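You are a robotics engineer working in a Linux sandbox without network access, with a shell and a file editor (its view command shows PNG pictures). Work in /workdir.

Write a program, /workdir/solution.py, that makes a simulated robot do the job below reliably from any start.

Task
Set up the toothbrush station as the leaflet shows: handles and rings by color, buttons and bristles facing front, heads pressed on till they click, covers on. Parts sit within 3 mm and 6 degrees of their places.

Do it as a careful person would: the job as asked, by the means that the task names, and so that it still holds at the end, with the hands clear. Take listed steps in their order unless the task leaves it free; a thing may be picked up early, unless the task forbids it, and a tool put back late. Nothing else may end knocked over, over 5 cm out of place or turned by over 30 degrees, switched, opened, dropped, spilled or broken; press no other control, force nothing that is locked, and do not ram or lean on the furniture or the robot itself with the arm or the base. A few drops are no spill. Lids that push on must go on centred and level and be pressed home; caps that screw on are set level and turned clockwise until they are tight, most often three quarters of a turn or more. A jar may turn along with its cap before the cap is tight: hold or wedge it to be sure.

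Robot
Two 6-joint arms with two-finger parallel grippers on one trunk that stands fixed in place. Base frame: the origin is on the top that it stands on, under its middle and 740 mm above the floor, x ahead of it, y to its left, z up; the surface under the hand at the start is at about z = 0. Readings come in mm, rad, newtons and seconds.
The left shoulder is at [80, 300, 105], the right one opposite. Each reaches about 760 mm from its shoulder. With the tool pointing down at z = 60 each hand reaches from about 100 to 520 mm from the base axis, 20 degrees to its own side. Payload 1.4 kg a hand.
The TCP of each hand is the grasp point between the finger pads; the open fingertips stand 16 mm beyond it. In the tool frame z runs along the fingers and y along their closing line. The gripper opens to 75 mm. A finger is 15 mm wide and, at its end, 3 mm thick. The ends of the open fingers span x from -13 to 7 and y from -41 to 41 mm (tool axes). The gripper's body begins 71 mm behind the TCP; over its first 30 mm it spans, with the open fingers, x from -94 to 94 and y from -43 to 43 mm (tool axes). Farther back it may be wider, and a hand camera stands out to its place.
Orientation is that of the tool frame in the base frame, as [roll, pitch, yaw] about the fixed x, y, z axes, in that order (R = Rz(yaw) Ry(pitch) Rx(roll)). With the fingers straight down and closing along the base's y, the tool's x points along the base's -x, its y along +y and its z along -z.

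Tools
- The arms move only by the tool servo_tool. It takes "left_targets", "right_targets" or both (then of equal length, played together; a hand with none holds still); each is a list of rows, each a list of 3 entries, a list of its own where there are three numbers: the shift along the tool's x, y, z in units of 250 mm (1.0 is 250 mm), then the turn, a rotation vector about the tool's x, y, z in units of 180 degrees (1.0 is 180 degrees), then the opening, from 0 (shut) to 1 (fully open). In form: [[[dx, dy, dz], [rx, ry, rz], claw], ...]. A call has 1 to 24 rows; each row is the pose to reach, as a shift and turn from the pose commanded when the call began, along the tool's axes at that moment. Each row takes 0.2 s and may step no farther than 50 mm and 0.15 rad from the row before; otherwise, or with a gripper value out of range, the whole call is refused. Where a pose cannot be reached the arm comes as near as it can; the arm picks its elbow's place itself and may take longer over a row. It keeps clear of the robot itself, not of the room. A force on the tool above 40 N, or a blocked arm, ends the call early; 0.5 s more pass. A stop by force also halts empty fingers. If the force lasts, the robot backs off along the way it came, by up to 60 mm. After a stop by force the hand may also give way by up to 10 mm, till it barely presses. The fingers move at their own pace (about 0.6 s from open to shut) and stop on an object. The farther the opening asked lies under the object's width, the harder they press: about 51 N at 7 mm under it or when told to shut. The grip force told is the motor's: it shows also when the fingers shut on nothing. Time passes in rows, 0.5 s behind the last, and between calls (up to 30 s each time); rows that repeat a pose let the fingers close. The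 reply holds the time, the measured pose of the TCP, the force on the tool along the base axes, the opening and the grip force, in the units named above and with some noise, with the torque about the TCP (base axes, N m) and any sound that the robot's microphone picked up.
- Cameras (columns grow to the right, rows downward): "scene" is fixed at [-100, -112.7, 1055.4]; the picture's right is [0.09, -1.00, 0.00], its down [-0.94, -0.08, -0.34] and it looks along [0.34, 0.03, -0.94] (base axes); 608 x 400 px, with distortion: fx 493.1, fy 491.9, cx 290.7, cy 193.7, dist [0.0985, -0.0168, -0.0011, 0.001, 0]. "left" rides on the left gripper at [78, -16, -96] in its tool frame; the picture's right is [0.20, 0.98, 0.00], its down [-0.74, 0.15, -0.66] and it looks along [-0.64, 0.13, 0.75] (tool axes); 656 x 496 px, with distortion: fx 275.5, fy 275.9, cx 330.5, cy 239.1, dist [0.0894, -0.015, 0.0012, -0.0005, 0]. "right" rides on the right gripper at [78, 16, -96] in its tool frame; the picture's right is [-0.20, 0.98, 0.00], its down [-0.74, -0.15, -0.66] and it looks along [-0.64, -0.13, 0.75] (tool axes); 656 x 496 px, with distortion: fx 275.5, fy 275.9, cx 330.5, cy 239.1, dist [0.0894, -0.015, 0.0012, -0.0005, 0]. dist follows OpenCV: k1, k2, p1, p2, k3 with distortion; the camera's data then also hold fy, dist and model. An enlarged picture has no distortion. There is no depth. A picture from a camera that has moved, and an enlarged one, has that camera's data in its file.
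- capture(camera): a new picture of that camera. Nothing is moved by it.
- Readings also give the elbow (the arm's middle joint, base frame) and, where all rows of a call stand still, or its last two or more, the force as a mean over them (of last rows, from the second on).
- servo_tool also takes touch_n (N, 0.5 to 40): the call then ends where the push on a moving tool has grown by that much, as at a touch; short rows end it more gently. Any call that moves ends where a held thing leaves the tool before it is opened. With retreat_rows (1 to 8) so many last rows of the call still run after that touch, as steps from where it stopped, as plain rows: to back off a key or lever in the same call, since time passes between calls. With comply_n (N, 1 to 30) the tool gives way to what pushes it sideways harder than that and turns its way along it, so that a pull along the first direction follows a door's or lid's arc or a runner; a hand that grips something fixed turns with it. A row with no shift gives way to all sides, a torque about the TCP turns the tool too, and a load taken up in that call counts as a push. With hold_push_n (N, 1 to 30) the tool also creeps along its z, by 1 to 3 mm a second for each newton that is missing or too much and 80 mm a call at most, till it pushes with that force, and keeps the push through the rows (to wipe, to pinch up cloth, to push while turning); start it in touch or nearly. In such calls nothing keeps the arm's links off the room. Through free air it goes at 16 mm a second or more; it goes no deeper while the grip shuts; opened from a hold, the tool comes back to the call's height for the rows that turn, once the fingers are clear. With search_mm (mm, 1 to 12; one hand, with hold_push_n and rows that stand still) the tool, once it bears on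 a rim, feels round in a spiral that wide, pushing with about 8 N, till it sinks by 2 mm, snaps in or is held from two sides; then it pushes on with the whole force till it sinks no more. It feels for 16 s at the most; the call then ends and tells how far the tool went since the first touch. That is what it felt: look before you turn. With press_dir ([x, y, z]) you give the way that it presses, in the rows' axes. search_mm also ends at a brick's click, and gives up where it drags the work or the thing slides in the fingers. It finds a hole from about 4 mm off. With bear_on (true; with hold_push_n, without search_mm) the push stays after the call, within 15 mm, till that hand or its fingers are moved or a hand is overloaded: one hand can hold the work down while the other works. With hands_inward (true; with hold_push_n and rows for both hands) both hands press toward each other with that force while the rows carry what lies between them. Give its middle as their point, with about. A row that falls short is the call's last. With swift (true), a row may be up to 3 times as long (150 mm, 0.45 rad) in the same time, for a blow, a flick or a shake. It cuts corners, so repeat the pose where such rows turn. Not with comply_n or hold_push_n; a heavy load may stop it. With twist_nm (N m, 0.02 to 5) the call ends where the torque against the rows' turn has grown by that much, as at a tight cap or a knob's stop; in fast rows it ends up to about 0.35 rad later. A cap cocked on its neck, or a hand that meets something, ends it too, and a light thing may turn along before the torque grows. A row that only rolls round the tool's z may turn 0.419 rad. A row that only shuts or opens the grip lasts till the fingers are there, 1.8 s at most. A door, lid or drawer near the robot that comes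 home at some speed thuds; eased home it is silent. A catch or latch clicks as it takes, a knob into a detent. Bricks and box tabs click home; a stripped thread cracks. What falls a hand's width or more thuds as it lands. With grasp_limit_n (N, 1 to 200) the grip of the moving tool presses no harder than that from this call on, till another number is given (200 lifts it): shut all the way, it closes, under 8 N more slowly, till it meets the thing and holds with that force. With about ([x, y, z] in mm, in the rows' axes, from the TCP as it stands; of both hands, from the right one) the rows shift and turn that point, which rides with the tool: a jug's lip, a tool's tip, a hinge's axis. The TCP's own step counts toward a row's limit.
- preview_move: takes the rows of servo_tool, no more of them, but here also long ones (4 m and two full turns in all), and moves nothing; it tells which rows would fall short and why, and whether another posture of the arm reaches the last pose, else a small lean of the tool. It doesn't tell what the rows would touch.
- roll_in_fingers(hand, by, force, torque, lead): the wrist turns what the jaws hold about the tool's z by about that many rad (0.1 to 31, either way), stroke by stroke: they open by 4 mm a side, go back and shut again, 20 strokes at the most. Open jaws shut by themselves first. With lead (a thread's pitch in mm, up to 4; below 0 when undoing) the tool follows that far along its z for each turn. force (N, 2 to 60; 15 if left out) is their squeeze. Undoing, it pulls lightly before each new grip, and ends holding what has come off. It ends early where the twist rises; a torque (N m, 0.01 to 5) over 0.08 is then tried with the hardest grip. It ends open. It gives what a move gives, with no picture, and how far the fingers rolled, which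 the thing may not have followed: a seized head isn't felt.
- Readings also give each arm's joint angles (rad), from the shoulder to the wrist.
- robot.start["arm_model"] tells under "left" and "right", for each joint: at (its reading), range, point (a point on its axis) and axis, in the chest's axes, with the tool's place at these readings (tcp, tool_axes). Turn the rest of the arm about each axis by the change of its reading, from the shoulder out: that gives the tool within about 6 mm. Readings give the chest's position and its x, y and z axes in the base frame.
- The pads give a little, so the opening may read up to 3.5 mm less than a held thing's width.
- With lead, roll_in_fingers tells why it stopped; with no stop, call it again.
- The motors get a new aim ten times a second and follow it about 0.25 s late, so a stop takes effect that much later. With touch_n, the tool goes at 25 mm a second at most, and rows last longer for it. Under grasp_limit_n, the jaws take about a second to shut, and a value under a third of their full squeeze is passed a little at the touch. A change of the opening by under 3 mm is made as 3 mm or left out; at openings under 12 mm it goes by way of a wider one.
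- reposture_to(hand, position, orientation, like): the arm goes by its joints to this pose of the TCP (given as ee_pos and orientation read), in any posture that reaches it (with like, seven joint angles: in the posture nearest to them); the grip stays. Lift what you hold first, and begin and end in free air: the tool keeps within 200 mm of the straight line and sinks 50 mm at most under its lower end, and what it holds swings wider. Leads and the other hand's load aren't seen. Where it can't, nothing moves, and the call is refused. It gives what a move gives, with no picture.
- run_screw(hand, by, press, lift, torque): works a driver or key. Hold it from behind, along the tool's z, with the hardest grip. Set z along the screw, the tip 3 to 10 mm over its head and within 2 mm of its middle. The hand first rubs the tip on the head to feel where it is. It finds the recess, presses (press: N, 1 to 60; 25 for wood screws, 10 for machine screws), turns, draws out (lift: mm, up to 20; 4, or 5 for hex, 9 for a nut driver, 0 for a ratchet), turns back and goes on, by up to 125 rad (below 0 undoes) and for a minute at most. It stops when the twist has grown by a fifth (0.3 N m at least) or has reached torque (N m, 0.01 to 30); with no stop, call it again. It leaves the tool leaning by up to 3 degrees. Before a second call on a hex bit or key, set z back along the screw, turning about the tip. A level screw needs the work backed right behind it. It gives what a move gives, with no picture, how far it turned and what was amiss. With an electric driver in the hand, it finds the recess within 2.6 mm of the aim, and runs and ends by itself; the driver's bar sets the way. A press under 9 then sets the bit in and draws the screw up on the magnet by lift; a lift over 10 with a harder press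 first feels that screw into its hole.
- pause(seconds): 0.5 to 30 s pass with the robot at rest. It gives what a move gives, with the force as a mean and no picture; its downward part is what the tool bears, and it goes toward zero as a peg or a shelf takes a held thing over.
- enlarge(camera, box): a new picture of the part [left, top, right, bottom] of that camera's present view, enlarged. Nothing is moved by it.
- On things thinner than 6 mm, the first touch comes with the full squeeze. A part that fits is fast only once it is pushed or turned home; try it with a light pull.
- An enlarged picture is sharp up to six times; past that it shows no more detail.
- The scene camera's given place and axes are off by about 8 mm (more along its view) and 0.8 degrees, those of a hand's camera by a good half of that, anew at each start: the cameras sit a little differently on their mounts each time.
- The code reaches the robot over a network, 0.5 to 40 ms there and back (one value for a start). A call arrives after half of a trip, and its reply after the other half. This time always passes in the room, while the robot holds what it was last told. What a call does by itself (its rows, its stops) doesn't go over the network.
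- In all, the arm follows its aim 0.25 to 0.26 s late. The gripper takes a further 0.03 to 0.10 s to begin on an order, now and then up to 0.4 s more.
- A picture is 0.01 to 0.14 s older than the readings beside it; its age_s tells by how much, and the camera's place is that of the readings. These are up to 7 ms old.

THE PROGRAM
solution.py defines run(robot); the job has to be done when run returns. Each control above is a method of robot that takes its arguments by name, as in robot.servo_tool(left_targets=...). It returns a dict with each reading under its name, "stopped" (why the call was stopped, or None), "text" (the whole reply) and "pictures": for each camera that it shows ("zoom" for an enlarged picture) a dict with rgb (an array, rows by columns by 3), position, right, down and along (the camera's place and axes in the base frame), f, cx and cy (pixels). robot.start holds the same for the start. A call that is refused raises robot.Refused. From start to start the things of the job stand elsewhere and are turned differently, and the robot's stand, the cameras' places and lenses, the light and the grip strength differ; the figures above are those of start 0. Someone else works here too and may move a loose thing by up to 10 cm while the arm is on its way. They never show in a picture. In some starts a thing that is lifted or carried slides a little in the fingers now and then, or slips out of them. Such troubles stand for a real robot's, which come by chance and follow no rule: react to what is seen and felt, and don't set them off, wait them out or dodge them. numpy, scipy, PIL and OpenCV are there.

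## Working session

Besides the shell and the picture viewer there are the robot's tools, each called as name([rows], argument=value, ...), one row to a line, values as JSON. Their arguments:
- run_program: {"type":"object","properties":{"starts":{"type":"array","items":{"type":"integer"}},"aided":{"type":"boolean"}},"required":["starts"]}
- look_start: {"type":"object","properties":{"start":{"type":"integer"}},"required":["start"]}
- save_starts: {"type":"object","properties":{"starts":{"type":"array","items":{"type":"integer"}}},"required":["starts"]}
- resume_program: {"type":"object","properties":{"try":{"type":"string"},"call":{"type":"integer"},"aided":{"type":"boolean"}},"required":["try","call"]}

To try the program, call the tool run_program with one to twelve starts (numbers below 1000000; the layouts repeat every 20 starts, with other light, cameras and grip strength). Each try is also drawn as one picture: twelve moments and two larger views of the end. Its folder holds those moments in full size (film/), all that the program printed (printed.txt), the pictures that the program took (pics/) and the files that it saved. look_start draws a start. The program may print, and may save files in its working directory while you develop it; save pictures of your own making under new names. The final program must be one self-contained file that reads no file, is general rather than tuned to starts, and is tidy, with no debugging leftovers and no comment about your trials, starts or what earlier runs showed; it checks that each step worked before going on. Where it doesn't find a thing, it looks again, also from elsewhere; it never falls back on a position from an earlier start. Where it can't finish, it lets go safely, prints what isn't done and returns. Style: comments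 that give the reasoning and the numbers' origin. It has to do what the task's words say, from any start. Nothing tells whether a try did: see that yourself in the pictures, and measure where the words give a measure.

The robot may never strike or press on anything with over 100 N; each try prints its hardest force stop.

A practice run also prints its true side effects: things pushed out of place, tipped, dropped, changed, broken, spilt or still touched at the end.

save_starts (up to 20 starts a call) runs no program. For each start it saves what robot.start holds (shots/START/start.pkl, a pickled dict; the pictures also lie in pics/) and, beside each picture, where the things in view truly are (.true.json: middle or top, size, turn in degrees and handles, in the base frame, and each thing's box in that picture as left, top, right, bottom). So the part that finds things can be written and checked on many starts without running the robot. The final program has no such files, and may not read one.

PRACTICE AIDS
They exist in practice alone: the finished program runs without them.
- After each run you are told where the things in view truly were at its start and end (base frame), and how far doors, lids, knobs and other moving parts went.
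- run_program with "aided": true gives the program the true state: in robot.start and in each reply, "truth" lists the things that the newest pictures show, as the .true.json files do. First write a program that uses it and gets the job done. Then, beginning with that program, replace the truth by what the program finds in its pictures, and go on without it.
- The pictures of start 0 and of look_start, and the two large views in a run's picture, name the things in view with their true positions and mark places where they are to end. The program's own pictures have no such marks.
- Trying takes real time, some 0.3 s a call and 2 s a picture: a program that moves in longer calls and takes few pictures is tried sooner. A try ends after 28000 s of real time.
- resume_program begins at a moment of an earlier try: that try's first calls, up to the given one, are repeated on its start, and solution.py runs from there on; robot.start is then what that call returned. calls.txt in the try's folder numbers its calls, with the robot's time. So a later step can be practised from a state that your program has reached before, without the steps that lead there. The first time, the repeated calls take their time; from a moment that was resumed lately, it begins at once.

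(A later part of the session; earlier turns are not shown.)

```bash
cd /workdir && cat src/d_arm.py src/e_space.py
```

```text
# ----------------------------------------------------------------------------------------------
# Moving an arm and looking with its camera
# ----------------------------------------------------------------------------------------------
def camera_pose(shot):
    axes = np.array([shot["right"], shot["down"], shot["along"]]).T
    return pose(shot["position"], Rotation.from_matrix(axes).as_matrix())


class Arm:
    """One arm, driven by poses of where its tool truly is.

    Three things part a command from the true pose. Friction: a joint stops once its command leads
    it by less than a dead band, so each joint is commanded that much ahead. Play: a link that
    gravity doesn't load trails its motor. Encoder offsets: they are measured with the hand's
    camera and added to the readings.
    """
    # Dead bands (rad) backward and forward: command minus reading at the end of slow ramps.
    DEAD_BAND = np.array([[-11, -27, -19, -24, -20, -17], [11, 20, 17, 19, 21, 15]]) / 1000
    # A joint breaks loose in steps of 2 to 8 mrad, so it is left alone within half of one.
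    LEAST_STEP = np.array([1.3, 1.8, 2.0, 3.0, 3.5, 5.0]) / 1000
    # The scatter (rad) of the places at which the joints stick again.
    SCATTER = np.array([2.5, 2, 2, 2.5, 2.5, 4]) / 1000
    # In a fine move, 1 mm sideways counts as much as 2.5 mm of height or 2 degrees.
    WEIGHTS = np.array([1, 1, 0.4, 29, 29, 29])
    # Half the play (rad), seen by the camera when a motor turns back.
    PLAY = np.array([3.3, 0, 0, 0, 1.5, 0]) / 1000
    # N m per rad: torque over lead, measured by pressing the fingers on the station.
    STIFFNESS = np.array([80.0, 80, 80, 10, 10, 10])
    # While the arm stands still, its pictures can be moved into the other arm's frame by this pose.
    correction = None
    lead = np.zeros(6)  # the part of the joints' commands that exerts a force
    snapped = False  # whether a snap has been heard
    load = hold = None  # the part in the fingers, and its pose in the tool's frame

    def __init__(self, robot, side):
        self.robot, self.side = robot, side
        self.chain = Chain(robot.start["arm_model"][side], np.array(robot.start["chest position"]))
        self.band = self.DEAD_BAND.copy()
        self.offsets = np.zeros(6)
        self.claw = 1.0
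        self.white = np.ones(3)
        self.q = self.chain.home
        self.read(robot.start)
        self.command = self.reading
        self.lens = Picture(robot.start["pictures"][side], None)
        self.given_mount = inverse(self.chain.forward(self.motors)) @ camera_pose(robot.start["pictures"][side])
        self.mount = self.finger_mount = self.given_mount

    def read(self, reply):
        self.reply = reply
        self.reading = pose(reply[self.side + "_ee_pos"],
                            Rotation.from_euler("xyz", reply[self.side + "_orientation"]).as_matrix())
        # The joints read in steps of 1.5 mrad; the tool's position, good to 0.1 mm, refines them.
        q = np.array(reply[self.side + "_joint angles"])[Chain.MOVING]
        T, points, axes = self.chain.links(q)
        J = np.cross(axes, T[:3, 3] - points).T
        self.turned_to(q + J.T @ np.linalg.solve(J @ J.T + 200 ** 2 * np.eye(3), self.reading[:3, 3] - T[:3, 3]))
        self.opening = reply[self.side + "_opening"]
        self.force = np.array(reply[self.side + "_wrist_force"])

    def turned_to(self, motors):
        self.motors, self.q = motors, np.clip(self.q, motors - self.PLAY, motors + self.PLAY)

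    @property
    def tool(self):
        return self.chain.forward(self.q + self.offsets)

    def joints_for(self, T, near=None):
        """The motor angles that truly put the tool at T, and their margin to the joints' ends."""
        q, margin = self.chain.solve(T, None if near is None else near + self.offsets)
        q = q - self.offsets
        if margin > -1:
            margin = min((q - self.chain.limits[:, 0]).min(), (self.chain.limits[:, 1] - q).min())
        return q, margin

    def send(self, commands, **options):
        """Plays commanded poses as the rows of one call."""
        back = inverse(self.command)
        rows = [[list((back @ T)[:3, 3] / 250), list(rotvec((back @ T)[:3, :3]) / np.pi), self.claw]
                for T in commands]
        reply = self.robot.servo_tool(**{self.side + "_targets": rows}, **options)
        self.read(reply)
        self.correction = None
        self.snapped |= "heard: snap" in reply["text"]
        # After a stop the robot takes the measured pose as its command.
        self.command = self.reading if reply["stopped"] else commands[-1]
        if "out of reach" in reply["text"]:
            # A row that falls short leaves the command at some pose on the way: set it anew.
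            self.command = self.reading
            self.read(self.robot.reposture_to(hand=self.side, position=reply[self.side + "_ee_pos"],
                                              orientation=reply[self.side + "_orientation"],
                                              like=reply[self.side + "_joint angles"]))
            return "out of reach"
        if self.load is not None:
            self.load.pose = self.tool @ self.hold
            if self.opening < self.load.least_width / 2:
                part, self.load = self.load, None
                raise Lost("the %s slipped out of the fingers" % part.name)
        return reply["stopped"]

    def drive(self, aims, hold=1, **options):
        """Commands a list of joint angles as they are. Returns why it stopped, or None."""
        commands, self.lead = [], np.zeros(6)
        for aim in aims:
            goal = self.chain.forward(np.clip(aim, self.chain.limits[:, 0] + 0.004, self.chain.limits[:, 1] - 0.004))
            before = commands[-1] if commands else self.command
            distance, angle = gap(before, goal)
            parts = int(max(distance / 48, angle / 0.145)) + 1
            commands += [blend(before, goal, (i + 1) / parts) for i in range(parts)]
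        commands += commands[-1:] * hold
        for i in range(0, len(commands), 24):
            stopped = self.send(commands[i:i + 24], **options)
            if stopped:
                return stopped
        return None

    @property
    def aim(self):
        return self.chain.solve(self.command, self.q)[0]

    def follow(self, path, force=None, point=FINGERTIP, **options):
        """Runs through a list of joint angles, each joint commanded ahead by its dead band.

        By the end, a point of the tool exerts the force (N, base axes). Without one the arm is in
        free air, and the dead bands, which change with posture and load, are learnt on the way."""
        aim, last, way, run, aims = self.aim - self.lead, self.q, np.zeros(6), np.zeros(6), []
        lead = np.zeros(6) if force is None else self.lead_for(path[-1], force, point)
        for q, pushing in zip(path, np.linspace(self.lead, lead, len(path) + 1)[1:]):
            moving = (np.abs(q - last) > self.LEAST_STEP) | ((q - last) * way > 0)
            run = np.where(moving, np.where((q - last) * way > 0, run, 0) + q - last, run)
            way = np.sign(run)
            aim = np.where(moving, q + np.where(way > 0, self.band[1], self.band[0]), aim)
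            last = np.where(moving, q, last)
            aims.append(aim + pushing)
        stopped = self.drive(aims, **options)
        if not stopped:
            self.lead = lead
            self.q = np.where(np.abs(run) > 0.015, self.motors - way * self.PLAY, self.q)
            if force is None:
                self.learn(way, last)
        return stopped

    def learn(self, way, wanted):
        """Corrects the dead bands of the joints that went one way (+1, -1) toward wanted angles."""
        for side, used in enumerate((way < 0, way > 0)):
            learnt = self.band[side] + 0.55 * np.clip(wanted - self.q, -0.012, 0.012)
            learnt = np.clip(learnt, self.DEAD_BAND[side] - 0.025, self.DEAD_BAND[side] + 0.025)
            self.band[side] = np.where(used, learnt, self.band[side])

    def lead_for(self, q, force, point):
        """How far the joints' commands have to lead for a point of the tool to exert a force."""
        tool, points, axes = self.chain.links(q + self.offsets)
        return np.cross(axes, carry(tool, point) - points) @ force / 1000 / self.STIFFNESS

    def move(self, *goals, step=35.0, opening=None, **options):
        """Straight lines through the goals, step mm a row. Returns why it stopped, or None."""
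        if opening is not None:
            self.claw = float(np.clip(opening / 75, 0, 1))
        path, before, q = [], self.tool, self.q
        for goal in goals:
            distance, angle = gap(before, goal)
            rows = int(max(distance / step, angle / min(0.12, step / 150))) + 1
            for i in range(rows):
                q, margin = self.joints_for(blend(before, goal, (i + 1) / rows), q)
                if margin < -0.05:
                    raise Trouble("the %s arm can't reach %s" % (self.side, goal[:3, 3].round()))
                path.append(q)
            before = goal
        return self.follow(path, **options)

    def run_through(self, waypoints, pace=0.11):
        """Straight lines in joint space, pace rad a row and slower at the end."""
        path = []
        for a, b in zip(waypoints, waypoints[1:]):
            path += list(np.linspace(a, b, int(np.abs(b - a).max() / pace) + 2)[1:])
        before = path[-2] if len(path) > 1 else waypoints[0]
        return self.follow(path[:-1] + [before + share * (path[-1] - before) for share in (0.6, 0.9, 1.0)])

    def miss(self, goal, point):
        """The weighted shift of a point (tool frame) and turn that would take the tool to the goal."""
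        tool = self.tool
        return np.r_[carry(goal, point) - carry(tool, point), rotvec(goal[:3, :3] @ tool[:3, :3].T)] * self.WEIGHTS

    def nudge(self, goal, point=(0, 0, 0), learn=True):
        """A fine move of a few mm.

        Each joint that is stirred adds its scatter, so only the set of joints with the least expected
        error moves. The commands end in the middle of the dead bands, where nothing creeps."""
        tool, points, axes = self.chain.links(self.q + self.offsets)
        J = (np.hstack([np.cross(axes, carry(tool, point) - points), axes]) * self.WEIGHTS).T
        miss = self.miss(goal, point)
        steps = [np.linalg.lstsq(J * used, miss, rcond=1e-6)[0] * used
                 for used in map(np.array, itertools.product((0, 1), repeat=6))]
        step = min(steps[1:], key=lambda x: ((miss - J @ x) ** 2).sum() + ((J * self.SCATTER * (x != 0)) ** 2).sum())
        start, rest = np.where(step == 0, self.motors, self.q), self.band.mean(0)
        lead = np.select([step < 0, step > 0], self.band, rest)
        shares = np.linspace(0, 1, int(np.linalg.norm(miss[:3] / self.WEIGHTS[:3]) / 4) + 2)[1:]
        self.drive([start + share * step + lead for share in [*shares, 1, 1]] + [start + step + rest], hold=0)
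        if learn:
            self.learn(np.sign(step), start + step)

    def settle(self, goal, point=(0, 0, 0), within=0.65, tries=3):
        """Moves till the readings put a point of the tool within so many mm of its goal."""
        if np.linalg.norm(carry(goal, point) - carry(self.tool, point)) > 8 or gap(goal, self.tool)[1] > 0.05:
            self.move(goal, step=8)
        for _ in range(tries):
            if np.linalg.norm(self.miss(goal, point)) > within:
                self.nudge(goal, point)

    def press(self, goal, force, point):
        """Pushes straight down with a point of the tool, as if that stood at the goal.

        A command that simply lay below the point would bend the soft wrist and make the hand skid."""
        q = self.joints_for(goal, self.q)[0]
        lead = self.lead_for(q, -force * UP, point)
        rows = int(np.abs(lead - self.lead).max() / 0.04) + 2
        self.drive([q + self.band.mean(0) + pushing for pushing in np.linspace(self.lead, lead, rows + 1)[1:]])
        self.lead = lead

    def relax(self):
        """Stops pushing, without moving."""
        self.drive([self.motors + self.band.mean(0)])

    def grip(self, opening, **options):
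        """Moves only the fingers."""
        self.claw = float(np.clip(opening / 75, 0, 1))
        if opening:
            self.load = None
        self.send([self.command], **options)

    def look(self, around=None):
        """A picture from the hand's camera, enlarged to just show the points if there are any."""
        correction = np.eye(4) if self.correction is None else self.correction
        if around is None:
            shot = self.robot.capture(camera=self.side)["pictures"][self.side]
        else:
            size = self.lens.size
            pixels = np.clip(self.lens.pixels(carry(inverse(correction @ self.tool @ self.mount), around)), 0, size)
            low, high = pixels.min(0), pixels.max(0)
            half = size / 2 * np.clip(((high - low) / size).max(), 1 / 6, 1)
            middle = np.clip((low + high) / 2, half, size - half)
            box = [int(v) for v in np.r_[middle - half, middle + half]]
            shot = self.robot.enlarge(camera=self.side, box=box)["pictures"]["zoom"]
        # The arm creeps a little at rest, and the picture brings the newest reading with it.
        self.turned_to(self.chain.solve(camera_pose(shot) @ inverse(self.given_mount), self.q)[0])
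        tool = correction @ self.tool
        if self.load is not None:
            self.load.pose = tool @ self.hold
        return Picture(shot, tool @ self.mount, fingers_at(tool, self.opening), self.white)


# ----------------------------------------------------------------------------------------------
# Keeping clear
# ----------------------------------------------------------------------------------------------
def skin(pieces, spacing=13.0):
    """Points spread over the surfaces of convex pieces."""
    points = []
    for piece in pieces:
        if piece.planes is not None:
            for a, b, c in piece.corners[ConvexHull(piece.corners).simplices]:
                n = int(max(np.linalg.norm(edge) for edge in (b - a, c - a, c - b)) / spacing) + 1
                points += [a + (i * (b - a) + j * (c - a)) / n for i in range(n + 1) for j in range(n + 1 - i)]
    # One point to a cell, the outermost.
    points = np.array(points)
    points = points[np.argsort(-np.linalg.norm(points - points.mean(0), axis=1))]
    return points[np.unique(np.floor(points / spacing), axis=0, return_index=True)[1]]


FINGER_SKIN = {side: np.vstack([skin(FINGERS[side][:1], 6), skin(FINGERS[side][1:])]) for side in (-1, 1)}
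PALM_SKIN = {side: np.vstack([skin(PALM, 18), skin([CAMERAS[side]])]) for side in CAMERAS}


def beam(a, b, radius):
    """A piece that wraps a link from a to b."""
    ball = radius * np.vstack([np.eye(3), -np.eye(3), 0.58 * (2 * slab((1, 1), (-0.5, 0.5))[::4])]) * 1.1
    return Piece(np.vstack([a + ball, b + ball]))


Choice = collections.namedtuple("Choice", "mark poses note")


class Space:
    """Measures how far an arm, with what it holds, stays from a set of things."""
    ENOUGH = 25.0  # mm: more than this isn't told apart

    def __init__(self, arm, things, held=None):
        """held is a thing whose pose is given in the tool's frame."""
        self.arm = arm
        self.solids = [(inverse(thing.pose), piece) for thing in things for piece in thing.pieces
                       if piece.planes is not None]
        self.middles = np.array([carry(inverse(back), piece.middle) for back, piece in self.solids])
        self.radii = np.array([piece.radius for _, piece in self.solids])
        self.load = np.zeros((0, 3)) if held is None else carry(held.pose, skin(held.pieces, 9))

    def gap_to(self, points, radius=0.0):
        least = self.ENOUGH
        near = np.linalg.norm(points[:, None] - self.middles, axis=2) < self.radii + self.ENOUGH + radius
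        for i in np.flatnonzero(near.any(0)):
            back, piece = self.solids[i]
            depth = carry(back, points[near[:, i]]) @ piece.planes[:, :3].T + piece.planes[:, 3]
            least = min(least, depth.max(1).min() - radius)
        return least

    def clearance(self, q, opening):
        """The least gap (mm) at these motor angles."""
        tool, joints, _ = self.arm.chain.links(q + self.arm.offsets)
        local = np.vstack([FINGER_SKIN[side] + [0, side * opening / 2, 0] for side in (-1, 1)]
                          + [PALM_SKIN[self.arm.side]])
        points = carry(tool, np.vstack([local, self.load]))
        links = np.vstack([np.linspace(joints[2], joints[3], 6), joints[4:]])
        camera = carry(tool, CAMERAS[self.arm.side].middle)
        return min(self.gap_to(points), self.gap_to(links, 42), self.own_gap(tool) + 4, camera[2] - 40, points[:, 2].min() + 12)

    def own_gap(self, tool):
        """How far the hand stays from where the robot stops it to spare its own shoulder and foot plate.

        The limits are fitted to what preview_move tells, and widened by the 8 mm that commands lead."""
        camera, palm = carry(tool, [CAMERAS[self.arm.side].middle, [-36, 0, -39]]) - self.arm.chain.base
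        return min(np.linalg.norm(camera - np.clip(camera, 0, [0, 0, 95])) - 83,
                   np.linalg.norm(palm - np.clip(palm, 0, [0, 0, 110])) - 140,
                   np.linalg.norm(camera - np.clip(camera, [-25, -100, 0], [45, 100, 35])) - 41)

    def along(self, waypoints, opening, floor=-np.inf):
        """The least gap on straight lines in joint space; gives up once it is under floor."""
        least = self.ENOUGH
        for a, b in zip(waypoints, waypoints[1:]):
            for q in np.linspace(a, b, int(np.abs(b - a).max() / 0.035) + 2):
                least = min(least, self.clearance(q, opening))
                if least < floor:
                    return least
        return least

    def comfortable(self, T):
        """Motor angles for T, and a mark from 0 (at a limit) to 1; negative if it is out of reach."""
        q, margin = self.arm.joints_for(T)
        # Commands lead by 0.03 rad, and with the elbow under 0.6 rad from straight the arm jitters.
        return q, min(1.0, (margin - 0.05) / 0.15, (q[2] - 0.6) / 0.3)

    def best(self, options, opening, least=4.0):
        """Of (cost, poses) or (cost, poses, note) options, the one whose poses are the easiest to reach
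        and the clearest, or None if none keeps least mm clear."""
        winner, top = None, -np.inf
        for cost, poses, *note in sorted(options, key=lambda option: option[0]):
            if 2 - cost <= top:
                break
            comfort, clear = 1.0, 18.0
            for T in poses:
                q, mark = self.comfortable(T)
                comfort = min(comfort, mark)
                clear = min(clear, self.clearance(q, opening)) if mark > 0 else 0
                if clear < least or comfort + clear / 18 - cost <= top:
                    break
            else:
                top = comfort + clear / 18 - cost
                winner = Choice(top, poses, note[0] if note else None)
        return winner

    def ways_out(self, q):
        """Motor angles with the hand higher than at q, leaning or drawn in where it has to be."""
        T = self.arm.chain.forward(q + self.arm.offsets)
        azimuth, tilt = attitude_of(T)
        inward = unit((self.arm.chain.base - T[:3, 3]) * [1, 1, 0])
        ways = []
        for lift in (45, 100, 160, 220):
            for pull, lean in ((0, 0), (0, 12), (40, 0), (40, 12), (80, 12), (80, 25), (130, 25)):
                point = T[:3, 3] + lift * UP + pull * inward
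                q, mark = self.comfortable(hand_pose(point, azimuth, min(tilt + lean, 50)))
                if mark > 0 and point[2] < 340:
                    ways.append(q)
                    break
        return ways

    def route(self, goal, opening):
        """Waypoints from where the arm stands to the motor angles goal: the shortest of a few ways
        over the top that keeps 15 mm clear, or else the clearest."""
        start = self.arm.q
        wanted = min(15.0, self.clearance(start, opening) - 1, self.clearance(goal, opening) - 1)
        outs, ins = self.ways_out(start), self.ways_out(goal)
        routes = [[start] + outs[:i] + ins[:j][::-1] + [goal]
                  for i in range(len(outs) + 1) for j in range(len(ins) + 1)]
        routes.sort(key=lambda way: np.abs(np.diff(way, axis=0)[:, :4]).sum())
        best, most = None, min(3.0, wanted - 3)
        for way in routes:
            least = self.along(way, opening, most)
            if least > most:
                best, most = way, least
                if least >= wanted:
                    break
        if best is None:
            raise Trouble("the %s arm finds no clear way" % self.arm.side)
        return best
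```

```bash
cd /workdir && cat src/f_calibrate.py src/g_bench.py src/g_find.py
```

```text
# ----------------------------------------------------------------------------------------------
# Calibration. The station's four printed rings are the target.
# ----------------------------------------------------------------------------------------------
def find_station(picture):
    """The station's pose, from at least three of its rings in one picture, or None."""
    spots = {colour: picture.spots(colour + " print", 40, (BAR_TOP, BAR_TOP), (260, -110), 270, 29)[:3]
             for colour in COLOURS}
    guesses = []
    for i, j in itertools.combinations(range(4), 2):
        for (_, a), (_, b) in itertools.product(spots[COLOURS[i]], spots[COLOURS[j]]):
            pitch = (b - a) / (j - i)
            score = sum(max([s for s, place in spots[colour] if np.linalg.norm(place - a - (k - i) * pitch) < 9],
                            default=0) for k, colour in enumerate(COLOURS))
            if 50 < np.linalg.norm(pitch) < 80:
                guesses.append((score + 0.01 * (j - i), a + (1.5 - i) * pitch + BAR_TOP * UP, pitch))
    for _, middle, pitch in sorted(guesses, key=lambda guess: -guess[0])[:3]:
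        # A wrong pitch tells that the camera is higher or lower than it was thought to be.
        middle = picture.eye + (middle - picture.eye) * 64 / np.linalg.norm(pitch)
        station = Thing(STATION, upright(middle, np.degrees(np.arctan2(pitch[1], pitch[0]))) @ pose(-ROW_MIDDLE))
        fit([(picture, station)], [Freedom(station, 15, 4, middle)], (7, 5, 3, 2, 1, 1))
        if sum(picture.support(station, paints=[colour + " print"])[0] > 0.7 for colour in COLOURS) >= 3:
            return station.pose
    return None


def cast_of(picture, station):
    """The colour, scaled to 1, of the station's white top, or None where too little of it shows."""
    x, y = np.meshgrid([-122, -64, 0, 64, 122], np.linspace(18, 58, 9))
    points = carry(station, np.c_[x.ravel(), y.ravel(), np.full(x.size, BAR_TOP)])
    pixels = picture.project(points)
    colours = picture.sample(pixels)
    usable = picture.shows(pixels) & ~picture.hidden(points, []) & (colours.max(1) < 0.98) & (colours.min(1) > 0.25)
    return np.median(colours[usable] / colours[usable, 1:2], axis=0) if usable.sum() >= 6 else None


def fit_mount(arm, pictures):
    """Finds where the camera sits on the hand from the open fingers in its pictures."""
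    fingers = fingers_at(np.eye(4), 75.0)
    views = [copy.copy(picture) for picture in pictures]
    for view in views:
        view.pose, view.hand = arm.given_mount, []
    fit([(view, finger) for view in views for finger in fingers], [Freedom(views, 8, 0.2)], (12, 8, 4, 2, 1, 1))
    if max(min(view.support(finger)[0] for finger in fingers) for view in views) < 0.7:
        raise Trouble("the %s camera doesn't show its fingers" % arm.side)
    arm.mount = arm.finger_mount = views[0].pose


def fit_offsets(arms, sightings):
    """Finds the encoder offsets that make all sightings of the station agree.

    A sighting is (arm, motor angles, the station's pose seen from the camera, the number of the
    place at which the station stood). Returns the station's pose at the last place."""
    places = sorted({place for *_, place in sightings})
    first = {place: arm.chain.forward(q + arm.offsets) @ arm.mount @ seen for arm, q, seen, place in sightings}
    # Offsets are 1 to 3 degrees. The fingers fix the camera but for a small turn about their tips.
    spread = np.r_[np.radians([2.5] * 6 + [0.6] * 3), [0.5] * 3]

    def unpack(x):
        for arm, part in zip(arms, x[:24].reshape(2, 12) * spread):
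            arm.offsets = part[:6]
            arm.mount = pose(FINGERTIP + part[9:], rot(part[6:9])) @ pose(-FINGERTIP) @ arm.finger_mount
        return {place: upright([first[place][0, 3] + dx, first[place][1, 3] + dy, 0], yaw_of(first[place]) + turn)
                for place, (dx, dy, turn) in zip(places, x[24:].reshape(-1, 3))}

    def misfit(x):
        stations, misses = unpack(x), [x[:24]]
        for arm, q, seen, place in sightings:
            T = arm.chain.forward(q + arm.offsets) @ arm.mount @ seen
            # Play in the gears leaves about 1.5 mm and 0.5 degrees unexplained.
            misses += [(carry(T, ROW_MIDDLE) - carry(stations[place], ROW_MIDDLE)) / 1.5,
                       np.degrees(cv2.Rodrigues(T[:3, :3] @ stations[place][:3, :3].T)[0].ravel()) / 0.5]
        return np.concatenate(misses)

    result = least_squares(misfit, np.zeros(24 + 3 * len(places)), loss="soft_l1", f_scale=2.0, max_nfev=30)
    return unpack(result.x)[places[-1]], result.fun[24:].reshape(-1, 6)


# ----------------------------------------------------------------------------------------------
# The bench: both arms, what is known of the things, and the moves that all steps share
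# ----------------------------------------------------------------------------------------------
PARKS = {"left": hand_pose([290, 270, 220], -5, 20), "right": hand_pose([270, -370, 190], -20, 15)}
SUNDRIES_GROUND = np.array([285.0, -470.0, 0.0])  # the right half of the table, within the right arm's reach


class Bench:
    def __init__(self, robot):
        self.left, self.right = self.arms = [Arm(robot, side) for side in ("left", "right")]
        self.sightings, self.station_moves = [], 0
        self.station, self.tray = Thing(STATION, None), Thing(TRAY, None)
        self.handles = [Handle(colour, self.station) for colour in COLOURS]
        self.rings = [Ring(handle) for handle in self.handles]
        self.heads = [Head(handle) for handle in self.handles]
        self.covers = [Cover(head) for head in self.heads]
        insert = Insert(self.station)
        self.sundries = [insert, Tumbler(insert), Paste(insert), Floss(insert)]
        self.parts = self.handles + self.rings + self.heads + self.covers + self.sundries  # in the leaflet's order
        # Zones stand in for things until they have been found, and for the leaflet's easel.
        self.zones = {
            "trunk": Thing([Piece(lathe((0, 100), (45, 100), count=12)), Piece(lathe((0, 50), (900, 50), count=12))],
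                           np.eye(4)),
            "leaflet": zone((400, 600), (-750, -140), 300, 0.58),
            "leaflet's end": zone((445, 600), (-140, -100), 300, 0.58),
            "brushes": zone((330, 430), (-20, 420), 146),
            "sundries": zone((190, 370), (-660, -290), 92),
            "station": zone((120, 440), (-350, 400), 72),
        }

    @property
    def things(self):
        """What has been found."""
        return [thing for thing in [self.station, self.tray] + self.parts if thing.pose is not None]

    def stack(self, part):
        """The seated parts of the brush to which a part belongs, or of the insert."""
        def root(member):
            return member if member.carrier is self.station else root(member.carrier)
        return [other for other in self.parts if other.seated and other is not part and root(other) is root(part)]

    def touching(self, part):
        """A part and the things that the fingers come too near for a clearance check when they seat it."""
        return [part] + ([part.carrier] if part in self.sundries else self.stack(part))

    def other(self, arm):
        return self.right if arm is self.left else self.left

    def nearer(self, point):
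        """The arm that serves a place: the row of brushes parts their grounds."""
        return self.right if point[1] < carry(self.station.pose, ROW_MIDDLE)[1] - 20 else self.left

    def home_of(self, part):
        """The middle of the ground on which to begin looking for a part that hasn't been seen yet."""
        return SUNDRIES_GROUND if part in self.sundries else carry(self.tray.pose, [0, -100, 0])

    def make_way(self, arm):
        """Parks the other arm if it is on this arm's ground."""
        other = self.other(arm)
        if self.nearer(other.tool[:3, 3] - 30 * heading(-90 if arm is self.right else 90)) is arm:
            self.travel(other, PARKS[other.side])

    def space(self, arm, ignoring=(), extra=(), alone=False):
        """The arm's surroundings, the other arm among them unless that is yet to make way."""
        other = self.other(arm)
        things = self.things + list(self.zones.values()) + list(extra)
        things.append(Thing([Piece(lathe((0, 100), (140, 100), count=12))], pose(other.chain.base)))
        if not alone:
            tool, joints, _ = other.chain.links(other.q + other.offsets)
            things += fingers_at(tool, other.opening) + [Thing(PALM + [CAMERAS[other.side]], tool)]
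            things.append(Thing([beam(joints[i], joints[i + 1], 42) for i in range(1, 5)], np.eye(4)))
        load = None if arm.load is None or arm.load in ignoring else Thing(arm.load.pieces, arm.hold)
        return Space(arm, [thing for thing in things if thing not in [arm.load, *ignoring]], load)

    def travel(self, arm, goal, opening=None):
        """Takes the hand to a pose on a clear way."""
        space = self.space(arm)
        q, mark = space.comfortable(goal)
        if mark < -1:
            raise Trouble("the %s arm can't reach %s" % (arm.side, goal[:3, 3].round()))
        route = space.route(q, arm.opening if opening is None else max(arm.opening, opening))
        if opening is not None:
            arm.claw = min(1.0, opening / 75)
        stopped = arm.run_through(route)
        if stopped:
            raise Trouble("the %s arm was stopped on its way: %s" % (arm.side, stopped))

    def radial(self, arm, point):
        offset = point - arm.chain.base
        return np.degrees(np.arctan2(offset[1], offset[0]))

    def view(self, arm, point, distance, azimuth=None, tilt=20):
        """Points the open hand at a point from about that distance and attitude; False if it can't."""
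        azimuth = self.radial(arm, point) if azimuth is None else azimuth
        options = [(abs(turn) / 50 + abs(lean) / 25 + abs(more) / 60,
                    [hand_pose(point, azimuth + turn, tilt + lean) @ pose([10, 0, -distance - more])])
                   for turn in (0, -15, 15, -35, 35) for lean in (0, 8, -8, 16, -16, 25) for more in (0, -25, 30, 70)]
        choice = self.space(arm).best(options, 75, least=12)
        if choice:
            self.travel(arm, choice.poses[0], 75)
        return choice is not None

    # ------------------------------------------------------------------------------------------
    def sight_station(self, arm, picture):
        """Looks for the station in a picture and adds it to the calibration. True if it was there."""
        where = find_station(picture)
        if where is None:
            return False
        if self.station.pose is not None:
            # Before it is calibrated an arm may misplace the station by 25 mm, later by a third of that.
            tolerance = 10 if sum(seen[0] is arm for seen in self.sightings) >= 4 else 25
            ends = [SOCKETS["blue"], SOCKETS["orange"]]
            if np.linalg.norm((carry(where, ends) - carry(self.station.pose, ends))[:, :2], axis=1).max() > tolerance:
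                self.station_moves += 1
        self.sightings.append((arm, arm.q, inverse(picture.pose) @ where, self.station_moves))
        where = fit_offsets(self.arms, self.sightings)[0]
        for part in self.parts:
            if part.seated:
                part.pose = where @ inverse(self.station.pose) @ part.pose
        self.station.pose = where
        return True

    def calibrate(self, arm, attitudes):
        """Views the station with these (distance, azimuth from the shoulder's, tilt) in turn."""
        seen = 0
        for distance, turn, tilt in attitudes:
            middle = carry(self.station.pose, ROW_MIDDLE)
            if self.view(arm, middle, distance, self.radial(arm, middle) + turn, tilt):
                seen += self.sight_station(arm, arm.look())
        return seen

    def wake(self, arm, places):
        """Raises the hand, finds its camera's mount and colour cast, and looks for the station."""
        start = arm.tool
        inward = unit((arm.chain.base - start[:3, 3]) * [1, 1, 0])
        # The left fingers start beside the handles, so up comes first; the right ones, near the leaflet.
        arm.move(hand_pose(start[:3, 3] + 75 * UP + (30 if arm is self.right else 0) * inward, 0, 18), step=20)
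        pictures = [Picture(arm.robot.start["pictures"][arm.side], None)]
        for place in places:
            if self.view(arm, np.array([*place, BAR_TOP]), 170, tilt=15):
                pictures.append(arm.look())
                fit_mount(arm, pictures)
                pictures[-1].pose = arm.tool @ arm.mount
                where = find_station(pictures[-1])
                if where is not None:
                    cast = cast_of(pictures[-1], where)
                    arm.white = arm.white if cast is None else cast
                    return self.sight_station(arm, pictures[-1])
        return False

    def locate_station(self, arm):
        """Finds the station anew, starting where it was last seen."""
        middle = carry(self.station.pose, ROW_MIDDLE)
        for shift, turn in (((0, 0), 0), ((0, 0), 30), ((0, -80), -25), ((70, 30), 0), ((-70, 30), 0)):
            point = middle + [*shift, 0]
            if self.view(arm, point, 150, self.radial(arm, point) + turn) and self.sight_station(arm, arm.look()):
                return
        raise Trouble("the station can't be found")


# ----------------------------------------------------------------------------------------------
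# Finding parts
# ----------------------------------------------------------------------------------------------
def extent(pieces, where, margin=0.0):
    corners = np.vstack([piece.corners for piece in pieces])
    low, high = corners.min(0) - margin, corners.max(0) + margin
    return carry(where, cube((low + high) / 2, (high - low) / 2))


def narrowing(doubt):
    """The reaches of a fit's rounds for a thing that may be doubt mm off."""
    return [reach for reach in (12, 9, 6, 4) if reach <= 1.3 * doubt] + [2.5, 1.5, 0.8, 0.6]


def blob_middle(part, where):
    return carry(where, np.mean(part.blob.heights) * UP + part.blob.ahead * FRONT)


def identify(picture, part, poses, known):
    """Fits a part from each of the poses in turn. Returns the best support and pose."""
    best = 0.0, None
    for i, where in enumerate(poses):
        seen = Thing(part.pieces, where)
        fit([(picture, seen)], [Freedom(seen, (8, 8, 2), (0.6, 0.6, 15))], narrowing(part.blob.diameter / 2.6), known)
        share, count = picture.support(seen, known)
        if share > best[0] and count > 35:
            best = share, seen.pose
        if best[0] > 0.9 or (i > 1 and best[0] < 0.25):
            break
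    return best


def scan(bench, arm, wanted, around, reach, standard=0.62, picture=None):
    """Looks for parts from where the arm stands: patches of their paint in a wide picture, each then
    checked in an enlarged one. Returns the parts that weren't found."""
    picture, missing, tried = picture or arm.look(), list(wanted), set()
    for part in wanted:
        known = [thing for thing in bench.things if thing not in missing]
        others = [thing for thing in known if isinstance(thing, Part)]

        def unexplained(poses):
            middle = blob_middle(part, poses[0])
            return ((type(part), part.paint, *middle) not in tried and not picture.hidden(middle[None], others)[0]
                    and all(np.linalg.norm((other.pose[:3, 3] - middle)[:2]) > 15 for other in others))

        for poses in itertools.islice(filter(unexplained, part.guesses(picture, around, reach)), 4):
            tried.add((type(part), part.paint, *blob_middle(part, poses[0])))
            close = arm.look(extent(part.pieces, poses[0], 14))
            share, where = identify(close, part, poses, known)
            log('  scan',part.name,poses[0][:2,3],round(share,2),where is not None and (where[:3,3],round(yaw_of(where))),close.n)
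            if share > standard:
                part.pose = where
                missing.remove(part)
                break
    return missing


def search(bench, part, standard):
    """Finds a part anew: from over the place where it was last seen, then from round about."""
    last = part.pose[:3, 3] * [1, 1, 0] if part.pose is not None else bench.home_of(part)
    arm = bench.nearer(last)
    bench.make_way(arm)
    ahead = unit(last - arm.chain.base)
    for forth, aside, turn in ((25, 0, 0), (25, -70, -25), (25, 70, 25), (110, 0, 0), (-60, 0, 35), (25, 0, -60),
                               (25, 0, 60)):
        point = last + forth * ahead + aside * np.cross(UP, ahead) + 20 * UP
        if bench.view(arm, point, 110 + part.height / 2, bench.radial(arm, point) + turn, 18):
            if not scan(bench, arm, [part], last, 170, standard):
                return
    raise Lost("the %s can't be found" % part.name)


def examine(bench, arm, part, doubt):
    """Refines the pose of a part that is within doubt mm of where it is thought to be. Returns its support."""
    picture = arm.look(extent(part.pieces, part.pose, doubt + 2))
    seen, others = Thing(part.pieces, part.pose), [thing for thing in bench.things if thing is not part]
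    if arm.load is part:
        freedom = in_fingers(arm, seen, doubt)
    else:
        freedom = Freedom(seen, (doubt, doubt, 2), (0.8, 0.8, 1.5 * doubt))
    fit([(picture, seen)], [freedom], narrowing(doubt), others)
    share = picture.support(seen, others)[0]
    log('  examine',part.name,seen.pose[:3,3],round(yaw_of(seen.pose),1),round(lean_of(seen.pose),1),'moved',freedom.moved[:3],np.degrees(freedom.moved[3:]),round(share,2),picture.n)
    if share > 0.45:
        part.pose = seen.pose
        if arm.load is part:
            arm.hold = inverse(arm.tool) @ part.pose
    return share


def in_fingers(arm, thing, doubt):
    """How a held thing can move: hardly along the closing line, and it turns most easily round that."""
    return Freedom(thing, (doubt, 0.3 + doubt / 5, doubt), (doubt, 2 * doubt, doubt), arm.tool[:3, 3], arm.tool[:3, :3])


def check_neighbours(bench, arm, part):
    """Finds again the loose parts near a part that are no longer where they were."""
    picture, gone = arm.look(), []
    for other in bench.parts:
        if other is part or other.seated or other.pose is None or gap(other.pose, part.pose)[0] > 200:
            continue
        middle, half = blob_middle(other, other.pose), other.blob.diameter / 2
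        points = np.vstack([cube(middle, half + 3), middle])
        rest = [thing for thing in bench.parts if thing is not other and thing.pose is not None]
        if picture.shows(picture.project(points), 10).all() and not picture.hidden(points, rest).any():
            # Allowing for the arm's errors, some of its paint has to show within 10 mm.
            probes = middle + np.array(list(itertools.product((-10, -5, 0, 5, 10), repeat=3)))
            if np.nanmean(picture.painted(picture.project(probes), other.paint)) < 0.03:
                gone.append(other)
    if gone:
        log('  gone',[other.name for other in gone],picture.n)
        scan(bench, arm, gone, part.pose[:3, 3], 200, picture=picture)
```

```bash
cd /workdir && cat src/h_station.py src/j_job.py; cat dev/env.py dev/harness.py dev/res.py dev/show.py
```

```text
# ----------------------------------------------------------------------------------------------
# Step 1: the station
# ----------------------------------------------------------------------------------------------
def survey_brushes(bench):
    """Finds the handles, from their row the tray, and then what else stands on it."""
    arm = bench.left
    for point, azimuth in (((370, 190), -10), ((370, 110), -20), ((360, 280), 0), ((370, 190), -45), ((370, 190), 25)):
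        missing = [handle for handle in bench.handles if handle.pose is None]
        if missing and bench.view(arm, np.array([*point, 50.0]), 190, azimuth, 28):
            scan(bench, arm, missing, (380, 190), 220)
    feet = [handle.pose[:3, 3] for handle in bench.handles if handle.pose is not None]
    if len(feet) < 4:
        raise Trouble("the handles can't be found")
    feet = np.array(sorted(feet, key=lambda foot: -foot[1]))
    row = feet[3] - feet[0]
    tray = bench.tray.pose = upright(feet.mean(0) * [1, 1, 0], np.degrees(np.arctan2(row[1], row[0])))
    # Bins and cloths stand some way past the tray's left rim.
    bench.zones["bins"] = Thing([Piece(slab((300, 400), (0, 150), at=(-335, -60)))], tray)
    bench.zones["brushes"] = Thing([Piece(slab((200, 16), (0, 71), at=(0, -64))),
                                    Piece(slab((250, 130), (0, 35), at=(0, -150)))], tray)


def survey_small_parts(bench):
    """Finds the rings, covers and heads, so that the hand can keep clear of them."""
    arm = bench.left
    for place, turn in (((0, -115), 0), ((0, -30), 0), ((-70, -90), 20), ((70, -90), -20), ((0, -190), 40)):
        missing = [part for part in bench.rings + bench.covers + bench.heads if part.pose is None]
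        point = carry(bench.tray.pose, [*place, 20])
        if missing and bench.view(arm, point, 140, yaw_of(bench.tray.pose) + 85 + turn, 15):
            scan(bench, arm, missing, carry(bench.tray.pose, [0, -110, 0]), 190)
    del bench.zones["brushes"]


def survey_sundries(bench):
    arm = bench.right
    for shift, turn in (((15, 20), 0), ((15, -80), 0), ((0, 70), -35), ((40, -20), 35), ((0, -140), 25)):
        missing = [part for part in bench.sundries if part.pose is None]
        point = SUNDRIES_GROUND + [*shift, 30]
        if missing and bench.view(arm, point, 165, bench.radial(arm, point) + turn, 16):
            scan(bench, arm, missing, SUNDRIES_GROUND, 210)
    if all(part.pose is not None for part in bench.sundries):
        del bench.zones["sundries"]


def station_goal(bench):
    """Where the station is best worked on: its front along the tray's right rim."""
    rim = carry(bench.tray.pose, [[125, 37, 0], [125, -213, 0]])[:, 1].min()
    # 15 mm from the rim; its near end 30 mm from the trunk's foot.
    return upright([215.0, rim - 85.0, 0], 180)


def drag_station(bench, waypoints):
    """Grips the station's bar with the right hand and slides it toward the last waypoint, as far as
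    the wrist can roll."""
    arm, station = bench.right, bench.station
    path = [station.pose]
    for waypoint in waypoints:
        distance, angle = gap(path[-1], waypoint)
        path += [blend(path[-1], waypoint, share)
                 for share in np.linspace(0, 1, int(max(distance / 12, angle / 0.09)) + 2)[1:]]
    # The tips go 18 mm down the bar's sides, which keeps them over the fence.
    grips = [hand_pose(ROW_MIDDLE - 2 * UP, azimuth, 0) for azimuth in (0, 180)]
    space = bench.space(arm, [station, bench.zones.get("station")])

    def steps(grip):
        for i, where in enumerate(path):
            q, mark = space.comfortable(where @ grip)
            if mark < 0.3 or space.clearance(q, 60 if i else 75) < 5:
                return i
        return len(path)

    grip = max(grips, key=steps)
    path = path[:steps(grip)]
    if len(path) < 2:
        raise Trouble("the station's bar can't be gripped")
    bench.travel(arm, shifted(station.pose @ grip, 55 * UP), 75)
    seen = Thing(STATION, station.pose)
    picture = arm.look()
    fit([(picture, seen)], [Freedom(seen, (5, 5, 3), (1, 1, 2), carry(seen.pose, ROW_MIDDLE))], (6, 4, 2, 1))
    if picture.support(seen)[0] < 0.6:
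        return
    goal = upright(seen.pose[:3, 3], yaw_of(seen.pose)) @ grip
    arm.settle(shifted(goal, 25 * UP), within=2)
    arm.move(goal, step=8)
    arm.grip(0)
    log('gripped',arm.opening, seen.pose[:3,3],station.pose[:3,3],len(path))
    bench.station_moves += 1
    if abs(arm.opening - 56) < 5:
        height = (arm.tool[2, 3] - (path[0] @ grip)[2, 3]) * UP
        lag, twist = np.zeros(3), 0.0
        # The soft wrist trails by up to 15 mm and 8 degrees: each stretch makes up for the last one's lag.
        for stretch in [path[i:i + 4] for i in range(1, len(path), 4)] + [path[-1:]] * 3:
            goals = [shifted(where @ grip, height) for where in stretch]
            pull = 3 * unit((goals[-1][:3, 3] - arm.tool[:3, 3]) * [1, 1, 0])
            stopped = arm.move(*[pose(T[:3, 3] + lag, rot(twist * UP) @ T[:3, :3]) for T in goals], step=20, force=pull)
            log('  drag',goals[-1][:3,3]-arm.tool[:3,3],np.degrees(rotvec(goals[-1][:3,:3]@arm.tool[:3,:3].T)),arm.force,round(arm.opening,1),stopped)
            lag = np.clip(lag + 0.7 * (goals[-1][:3, 3] - arm.tool[:3, 3]) * [1, 1, 0], -20, 20)
            twist = np.clip(twist + 0.7 * rotvec(goals[-1][:3, :3] @ arm.tool[:3, :3].T)[2], -0.2, 0.2)
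            if stopped:
                break
        arm.drive([arm.motors])
        station.pose = upright((arm.tool @ inverse(grip))[:3, 3] * [1, 1, 0], yaw_of(arm.tool @ inverse(grip)))
    arm.grip(75)
    arm.move(shifted(arm.tool, 55 * UP), step=15)


def place_station(bench):
    """Slides the station on the table until it faces the brush tray."""
    goal = station_goal(bench)
    # Turning, it sweeps a circle of 152 mm: that fits between the trays, the trunk and the leaflet.
    hub = np.array([240.0, goal[1, 3] - 77.0, 0])
    for _ in range(7):
        now = bench.station.pose
        distance, angle = gap(now, goal)
        log('station',now[:3,3],yaw_of(now),'goal',goal[:3,3])
        if distance < 12 and angle < np.radians(4):
            return
        turning = [upright(hub, yaw_of(now)), upright(hub, 180)] if angle > np.radians(12) else []
        drag_station(bench, turning + [goal])
        bench.locate_station(bench.right)
    raise Trouble("the station can't be turned toward the tray")


def set_up(bench):
    left, right = bench.arms
    if not bench.wake(right, [(260, -110), (260, -40), (260, -200), (200, -110), (320, -110)]):
        raise Trouble("the station can't be found")
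    bench.calibrate(right, [(130, -45, 20), (130, 45, 20), (150, 0, 42), (90, 0, 8)])
    bench.travel(right, PARKS["right"])
    bench.wake(left, [carry(bench.station.pose, ROW_MIDDLE)[:2] + [0, shift] for shift in (0, 60, 120)])
    bench.calibrate(left, [(170, -30, 35), (150, 25, 30)])
    survey_brushes(bench)
    bench.travel(left, PARKS["left"])
    place_station(bench)
    survey_sundries(bench)
    del bench.zones["station"]
    bench.calibrate(left, [(130, -20, 20), (140, -45, 38), (120, 25, 25), (70, -10, 30)])
    survey_small_parts(bench)


# ----------------------------------------------------------------------------------------------
# The job
# ----------------------------------------------------------------------------------------------
def put_aside(bench, arm):
    """Stands whatever an arm holds on a free place."""
    part = arm.load
    if part is not None:
        grip, space = Grip(0, inverse(arm.hold), arm.opening), bench.space(arm, [part])
        for where in free_places(bench, arm, part):
            there = best_turn(space, part, where, grip, 45, bench.radial(arm, where[:3, 3]))
            if there:
                return set_down(bench, arm, there.note)
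        raise Trouble("there is no free place for the %s" % part.name)


def fit_part(bench, part):
    """Gets a part onto its place, whatever has to be done over again. Returns why it failed, or None."""
    lost, why = part.pose is None, None
    for attempt in range(7):
        # A part that is hard to make out in this light gets by with less support the next time.
        standard = 0.7 if attempt < 2 else 0.56
        try:
            for arm in bench.arms:
                put_aside(bench, arm)
            if lost:
                search(bench, part, standard - 0.05)
            lost = False
            (regrip if engaged(part) else fetch)(bench, part, standard)
            seat(bench, part)
            check(bench, part)
            return None
        except Trouble as trouble:
            lost, why = lost or isinstance(trouble, Lost), str(trouble)
            log('  TROUBLE',why,getattr(bench.left.robot,'n',0))
    return why


def run(robot):
    bench = Bench(robot)
    set_up(bench)
    for part in bench.parts:
        fit_part(bench, part)
# loads the sources into the caller's globals:  exec(open('/workdir/dev/env.py').read())
import sys,time,pickle,glob,os
sys.path.insert(0,'/workdir/dev')
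for _f in sorted(glob.glob('/workdir/src/*.py')): exec(compile(open(_f).read(),_f,'exec'))
np.set_printoptions(precision=2,suppress=True,linewidth=200)
def log(*a):
    with open('log.txt','a') as f: print(*a,file=f)
def truth(reply,name):
    return [t for t in reply['truth'] if name in t['name']]
def draw(pic,things,scale=1.0,color=(0,255,255),im=None):
    if im is None: im=(np.clip(pic.levels[0][...,::-1],0,1)*255).astype(np.uint8).copy()
    for t in things:
        for p in t.pieces:
            X,_=pic.outline(t,p,things)
            if len(X):
                for u in pic.project(X): cv2.circle(im,(int(u[0]*8),int(u[1]*8)),8,color,-1,16,3)
    return im if scale==1 else cv2.resize(im,None,fx=scale,fy=scale,interpolation=cv2.INTER_AREA)
exec(open('/workdir/dev/harness.py').read())
def overlay(pic,things,others=(),reach=1.0):
    im=(np.clip(pic.levels[0][...,::-1],0,1)**0.7*255).astype(np.uint8).copy()
    for t in things:
        for p in t.pieces:
            if not p.paint: continue
            X,N=pic.outline(t,p,list(things)+list(others))
            if len(X):
                f,w=pic.edges(X,N,p.paint,reach)
                for u,v,k in zip(pic.project(X),f,w):
                    good=k>0.5 and np.linalg.norm(u-v)<1+0.3*pic.focal[0]/np.linalg.norm(X[0]-pic.eye)
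                    cv2.circle(im,(int(u[0]*8),int(u[1]*8)),10,(0,255,0) if good else (0,255,255) if k>0.5 else (0,0,255),-1,16,3)
    return im
def profile(pic,T,hs,r0,span=4,px=12):
    """rectified picture of the plane through the axis facing the camera (x right, h up)"""
    away=unit((T[:3,3]-pic.eye)-T[:3,2]*((T[:3,3]-pic.eye)@T[:3,2])); side=np.cross(away,T[:3,2])
    xs=np.arange(-r0-span,r0+span,1/px); H=np.arange(hs[1],hs[0],-1/px)
    P=T[:3,3]+xs[None,:,None]*side+H[:,None,None]*T[:3,2]
    im=(np.clip(pic.sample(pic.project(P))[...,::-1],0,1)**0.7*255).astype(np.uint8).copy()
    for h in range(int(np.ceil(hs[0])),int(hs[1])+1):
        y=int((hs[1]-h)*px); cv2.line(im,(0,y),(10 if h%5 else 22,y),(0,255,255),1)
        if h%5==0: cv2.putText(im,str(h),(24,y+4),0,.4,(0,255,255))
    for x in range(-int(r0+span),int(r0+span)+1):
        u=int((x+r0+span)*px); cv2.line(im,(u,0),(u,8 if x%5 else 18),(0,255,255),1)
    return im
exec(open('/workdir/dev/shape.py').read())
# dev wrapper: counts calls, logs, checkpoints
import traceback
class Spy:
    def __init__(s,robot,n=0): s._r=robot; s.n=n; s.start=robot.start; s.Refused=robot.Refused; s.truth={}; s.cost={}; s.last=robot.start; s.note(robot.start)
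    def note(s,r):
        s.last=r
        if 'truth' in r: s.seen=r['truth']
    def __getattr__(s,k):
        if k.startswith('_'): raise AttributeError(k)
        f=getattr(s._r,k)
        def g(**a):
            s.n+=1; t=time.time(); r=f(**a); s.note(r); c=s.cost.setdefault(k,[0,0]); c[0]+=1; c[1]+=time.time()-t; return r
        return g
def checkpoint(bench,name):
    spy=bench.left.robot
    for a in bench.arms: a.robot=None
    import pickle as P
    class Pk(P.Pickler):
        def persistent_id(s,o): return ('cls',o.__name__) if isinstance(o,type) and globals().get(o.__name__) is o else None
    with open(f'{name}.ckpt','wb') as f: Pk(f).dump((spy.n,bench))
    for a in bench.arms: a.robot=spy
    log('CHECKPOINT',name,'call',spy.n,'clock',spy.last.get('clock'),{k:(v[0],round(v[1])) for k,v in spy.cost.items()},'cpu',round(time.process_time()))
def restore(robot,path):
    import pickle as P
    class Up(P.Unpickler):
        def persistent_load(s,p): return globals()[p[1]]
    n,bench=Up(open(path,'rb')).load(); spy=Spy(robot,n)
    for a in bench.arms: a.robot=spy
    return bench
def guarded(f):
    def run(robot):
        try: f(robot)
        except Exception: log(traceback.format_exc()); print(traceback.format_exc()[-300:])
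    return run
_look=Arm.look
def _saving_look(self,*a,**k):
    p=_look(self,*a,**k); spy=self.robot
    if isinstance(spy,Spy):
        os.makedirs('looks',exist_ok=True); shot=next(iter(spy.last['pictures'].values())); p.n=spy.n
        d={k:v for k,v in shot.items() if k!='rgb'}; d['png']=cv2.imencode('.png',np.asarray(shot['rgb']))[1]
        pickle.dump((d,p.pose,self.tool,self.opening,self.white,self.side,spy.last.get('truth')),open(f'looks/{spy.n:04d}.pkl','wb'))
    return p
Arm.look=_saving_look
_send=Arm.send
def _logging_send(self,*a,**k):
    r=_send(self,*a,**k)
    if r and isinstance(self.robot,Spy): log('   STOP call',self.robot.n,self.side,r,self.tool[:3,3],self.force)
    return r
Arm.send=_logging_send
def rundir(run,start=''): return sorted(glob.glob(f'/workdir/runs/{int(run):03d}_start{start}' + ('*' if start=='' else '')))[-1]
def load(run,start,n):
    d,T,tool,opening,white,side,tr=pickle.load(open(f'{rundir(run,start)}/looks/{n:04d}.pkl','rb')); d['rgb']=cv2.imdecode(d['png'],1)
    p=Picture(d,T,fingers_at(tool,opening),white); p.tool=tool; p.side=side; p.truth=tr; p.n=n; return p
def looks(run,start): return [int(f[-8:-4]) for f in sorted(glob.glob(f'{rundir(run,start)}/looks/*.pkl'))]

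def report(bench,part):
    """truth of a part against its carrier (aided runs)"""
    seen=getattr(bench.left.robot,'seen',None)
    if seen:
        near=[t for t in seen if np.linalg.norm(np.array(t['centre'][:2])-part.pose[:2,3])<30 or 'station' in t['name']]
        log('  TRUTH',[(t['name'].split()[-1],*[round(v) for v in t['centre']],round(t['yaw']),t['tilt']) for t in near])
#!/usr/bin/env python3
# tail of logs: res.py RUN [n] [grep]
import sys,glob,re
n=int(sys.argv[2]) if len(sys.argv)>2 else 30
for d in sorted(glob.glob(f'/workdir/runs/{int(sys.argv[1]):03d}_*')):
    try: L=open(d+'/log.txt').read().splitlines()
    except Exception: L=[]
    if len(sys.argv)>3: L=[l for l in L if re.search(sys.argv[3],l)]
    print('==',d.split('/')[-1]); print('\n'.join(re.sub(r'\s+',' ',l).replace('[ ','[').replace(' ]',']').replace("np.float64","").replace("array","")[:230] for l in L[-n:]))
#!/usr/bin/env python3
# show.py RUN START cols width n1 n2 ...   (upright)
exec(open('/workdir/dev/env.py').read())
from plot import *
run,start,cols,w=sys.argv[1:5]; w=int(w); ims=[]; al=looks(run,start); ns=[]
for a in sys.argv[5:]:
    lo,hi=(a.split('-')*2)[:2]; ns+=[n for n in al if int(lo)<=n<=int(hi)]
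for n in ns:
    p=load(run,start,n); im=cv2.resize(overlay(p,[]),(w,w*496//656),interpolation=cv2.INTER_AREA)[::-1,::-1].copy(); cv2.putText(im,f'{n} {p.side[0]}',(5,20),0,.6,(0,255,255),2); ims.append(im)
grid(ims,int(cols)); print(ns)
```

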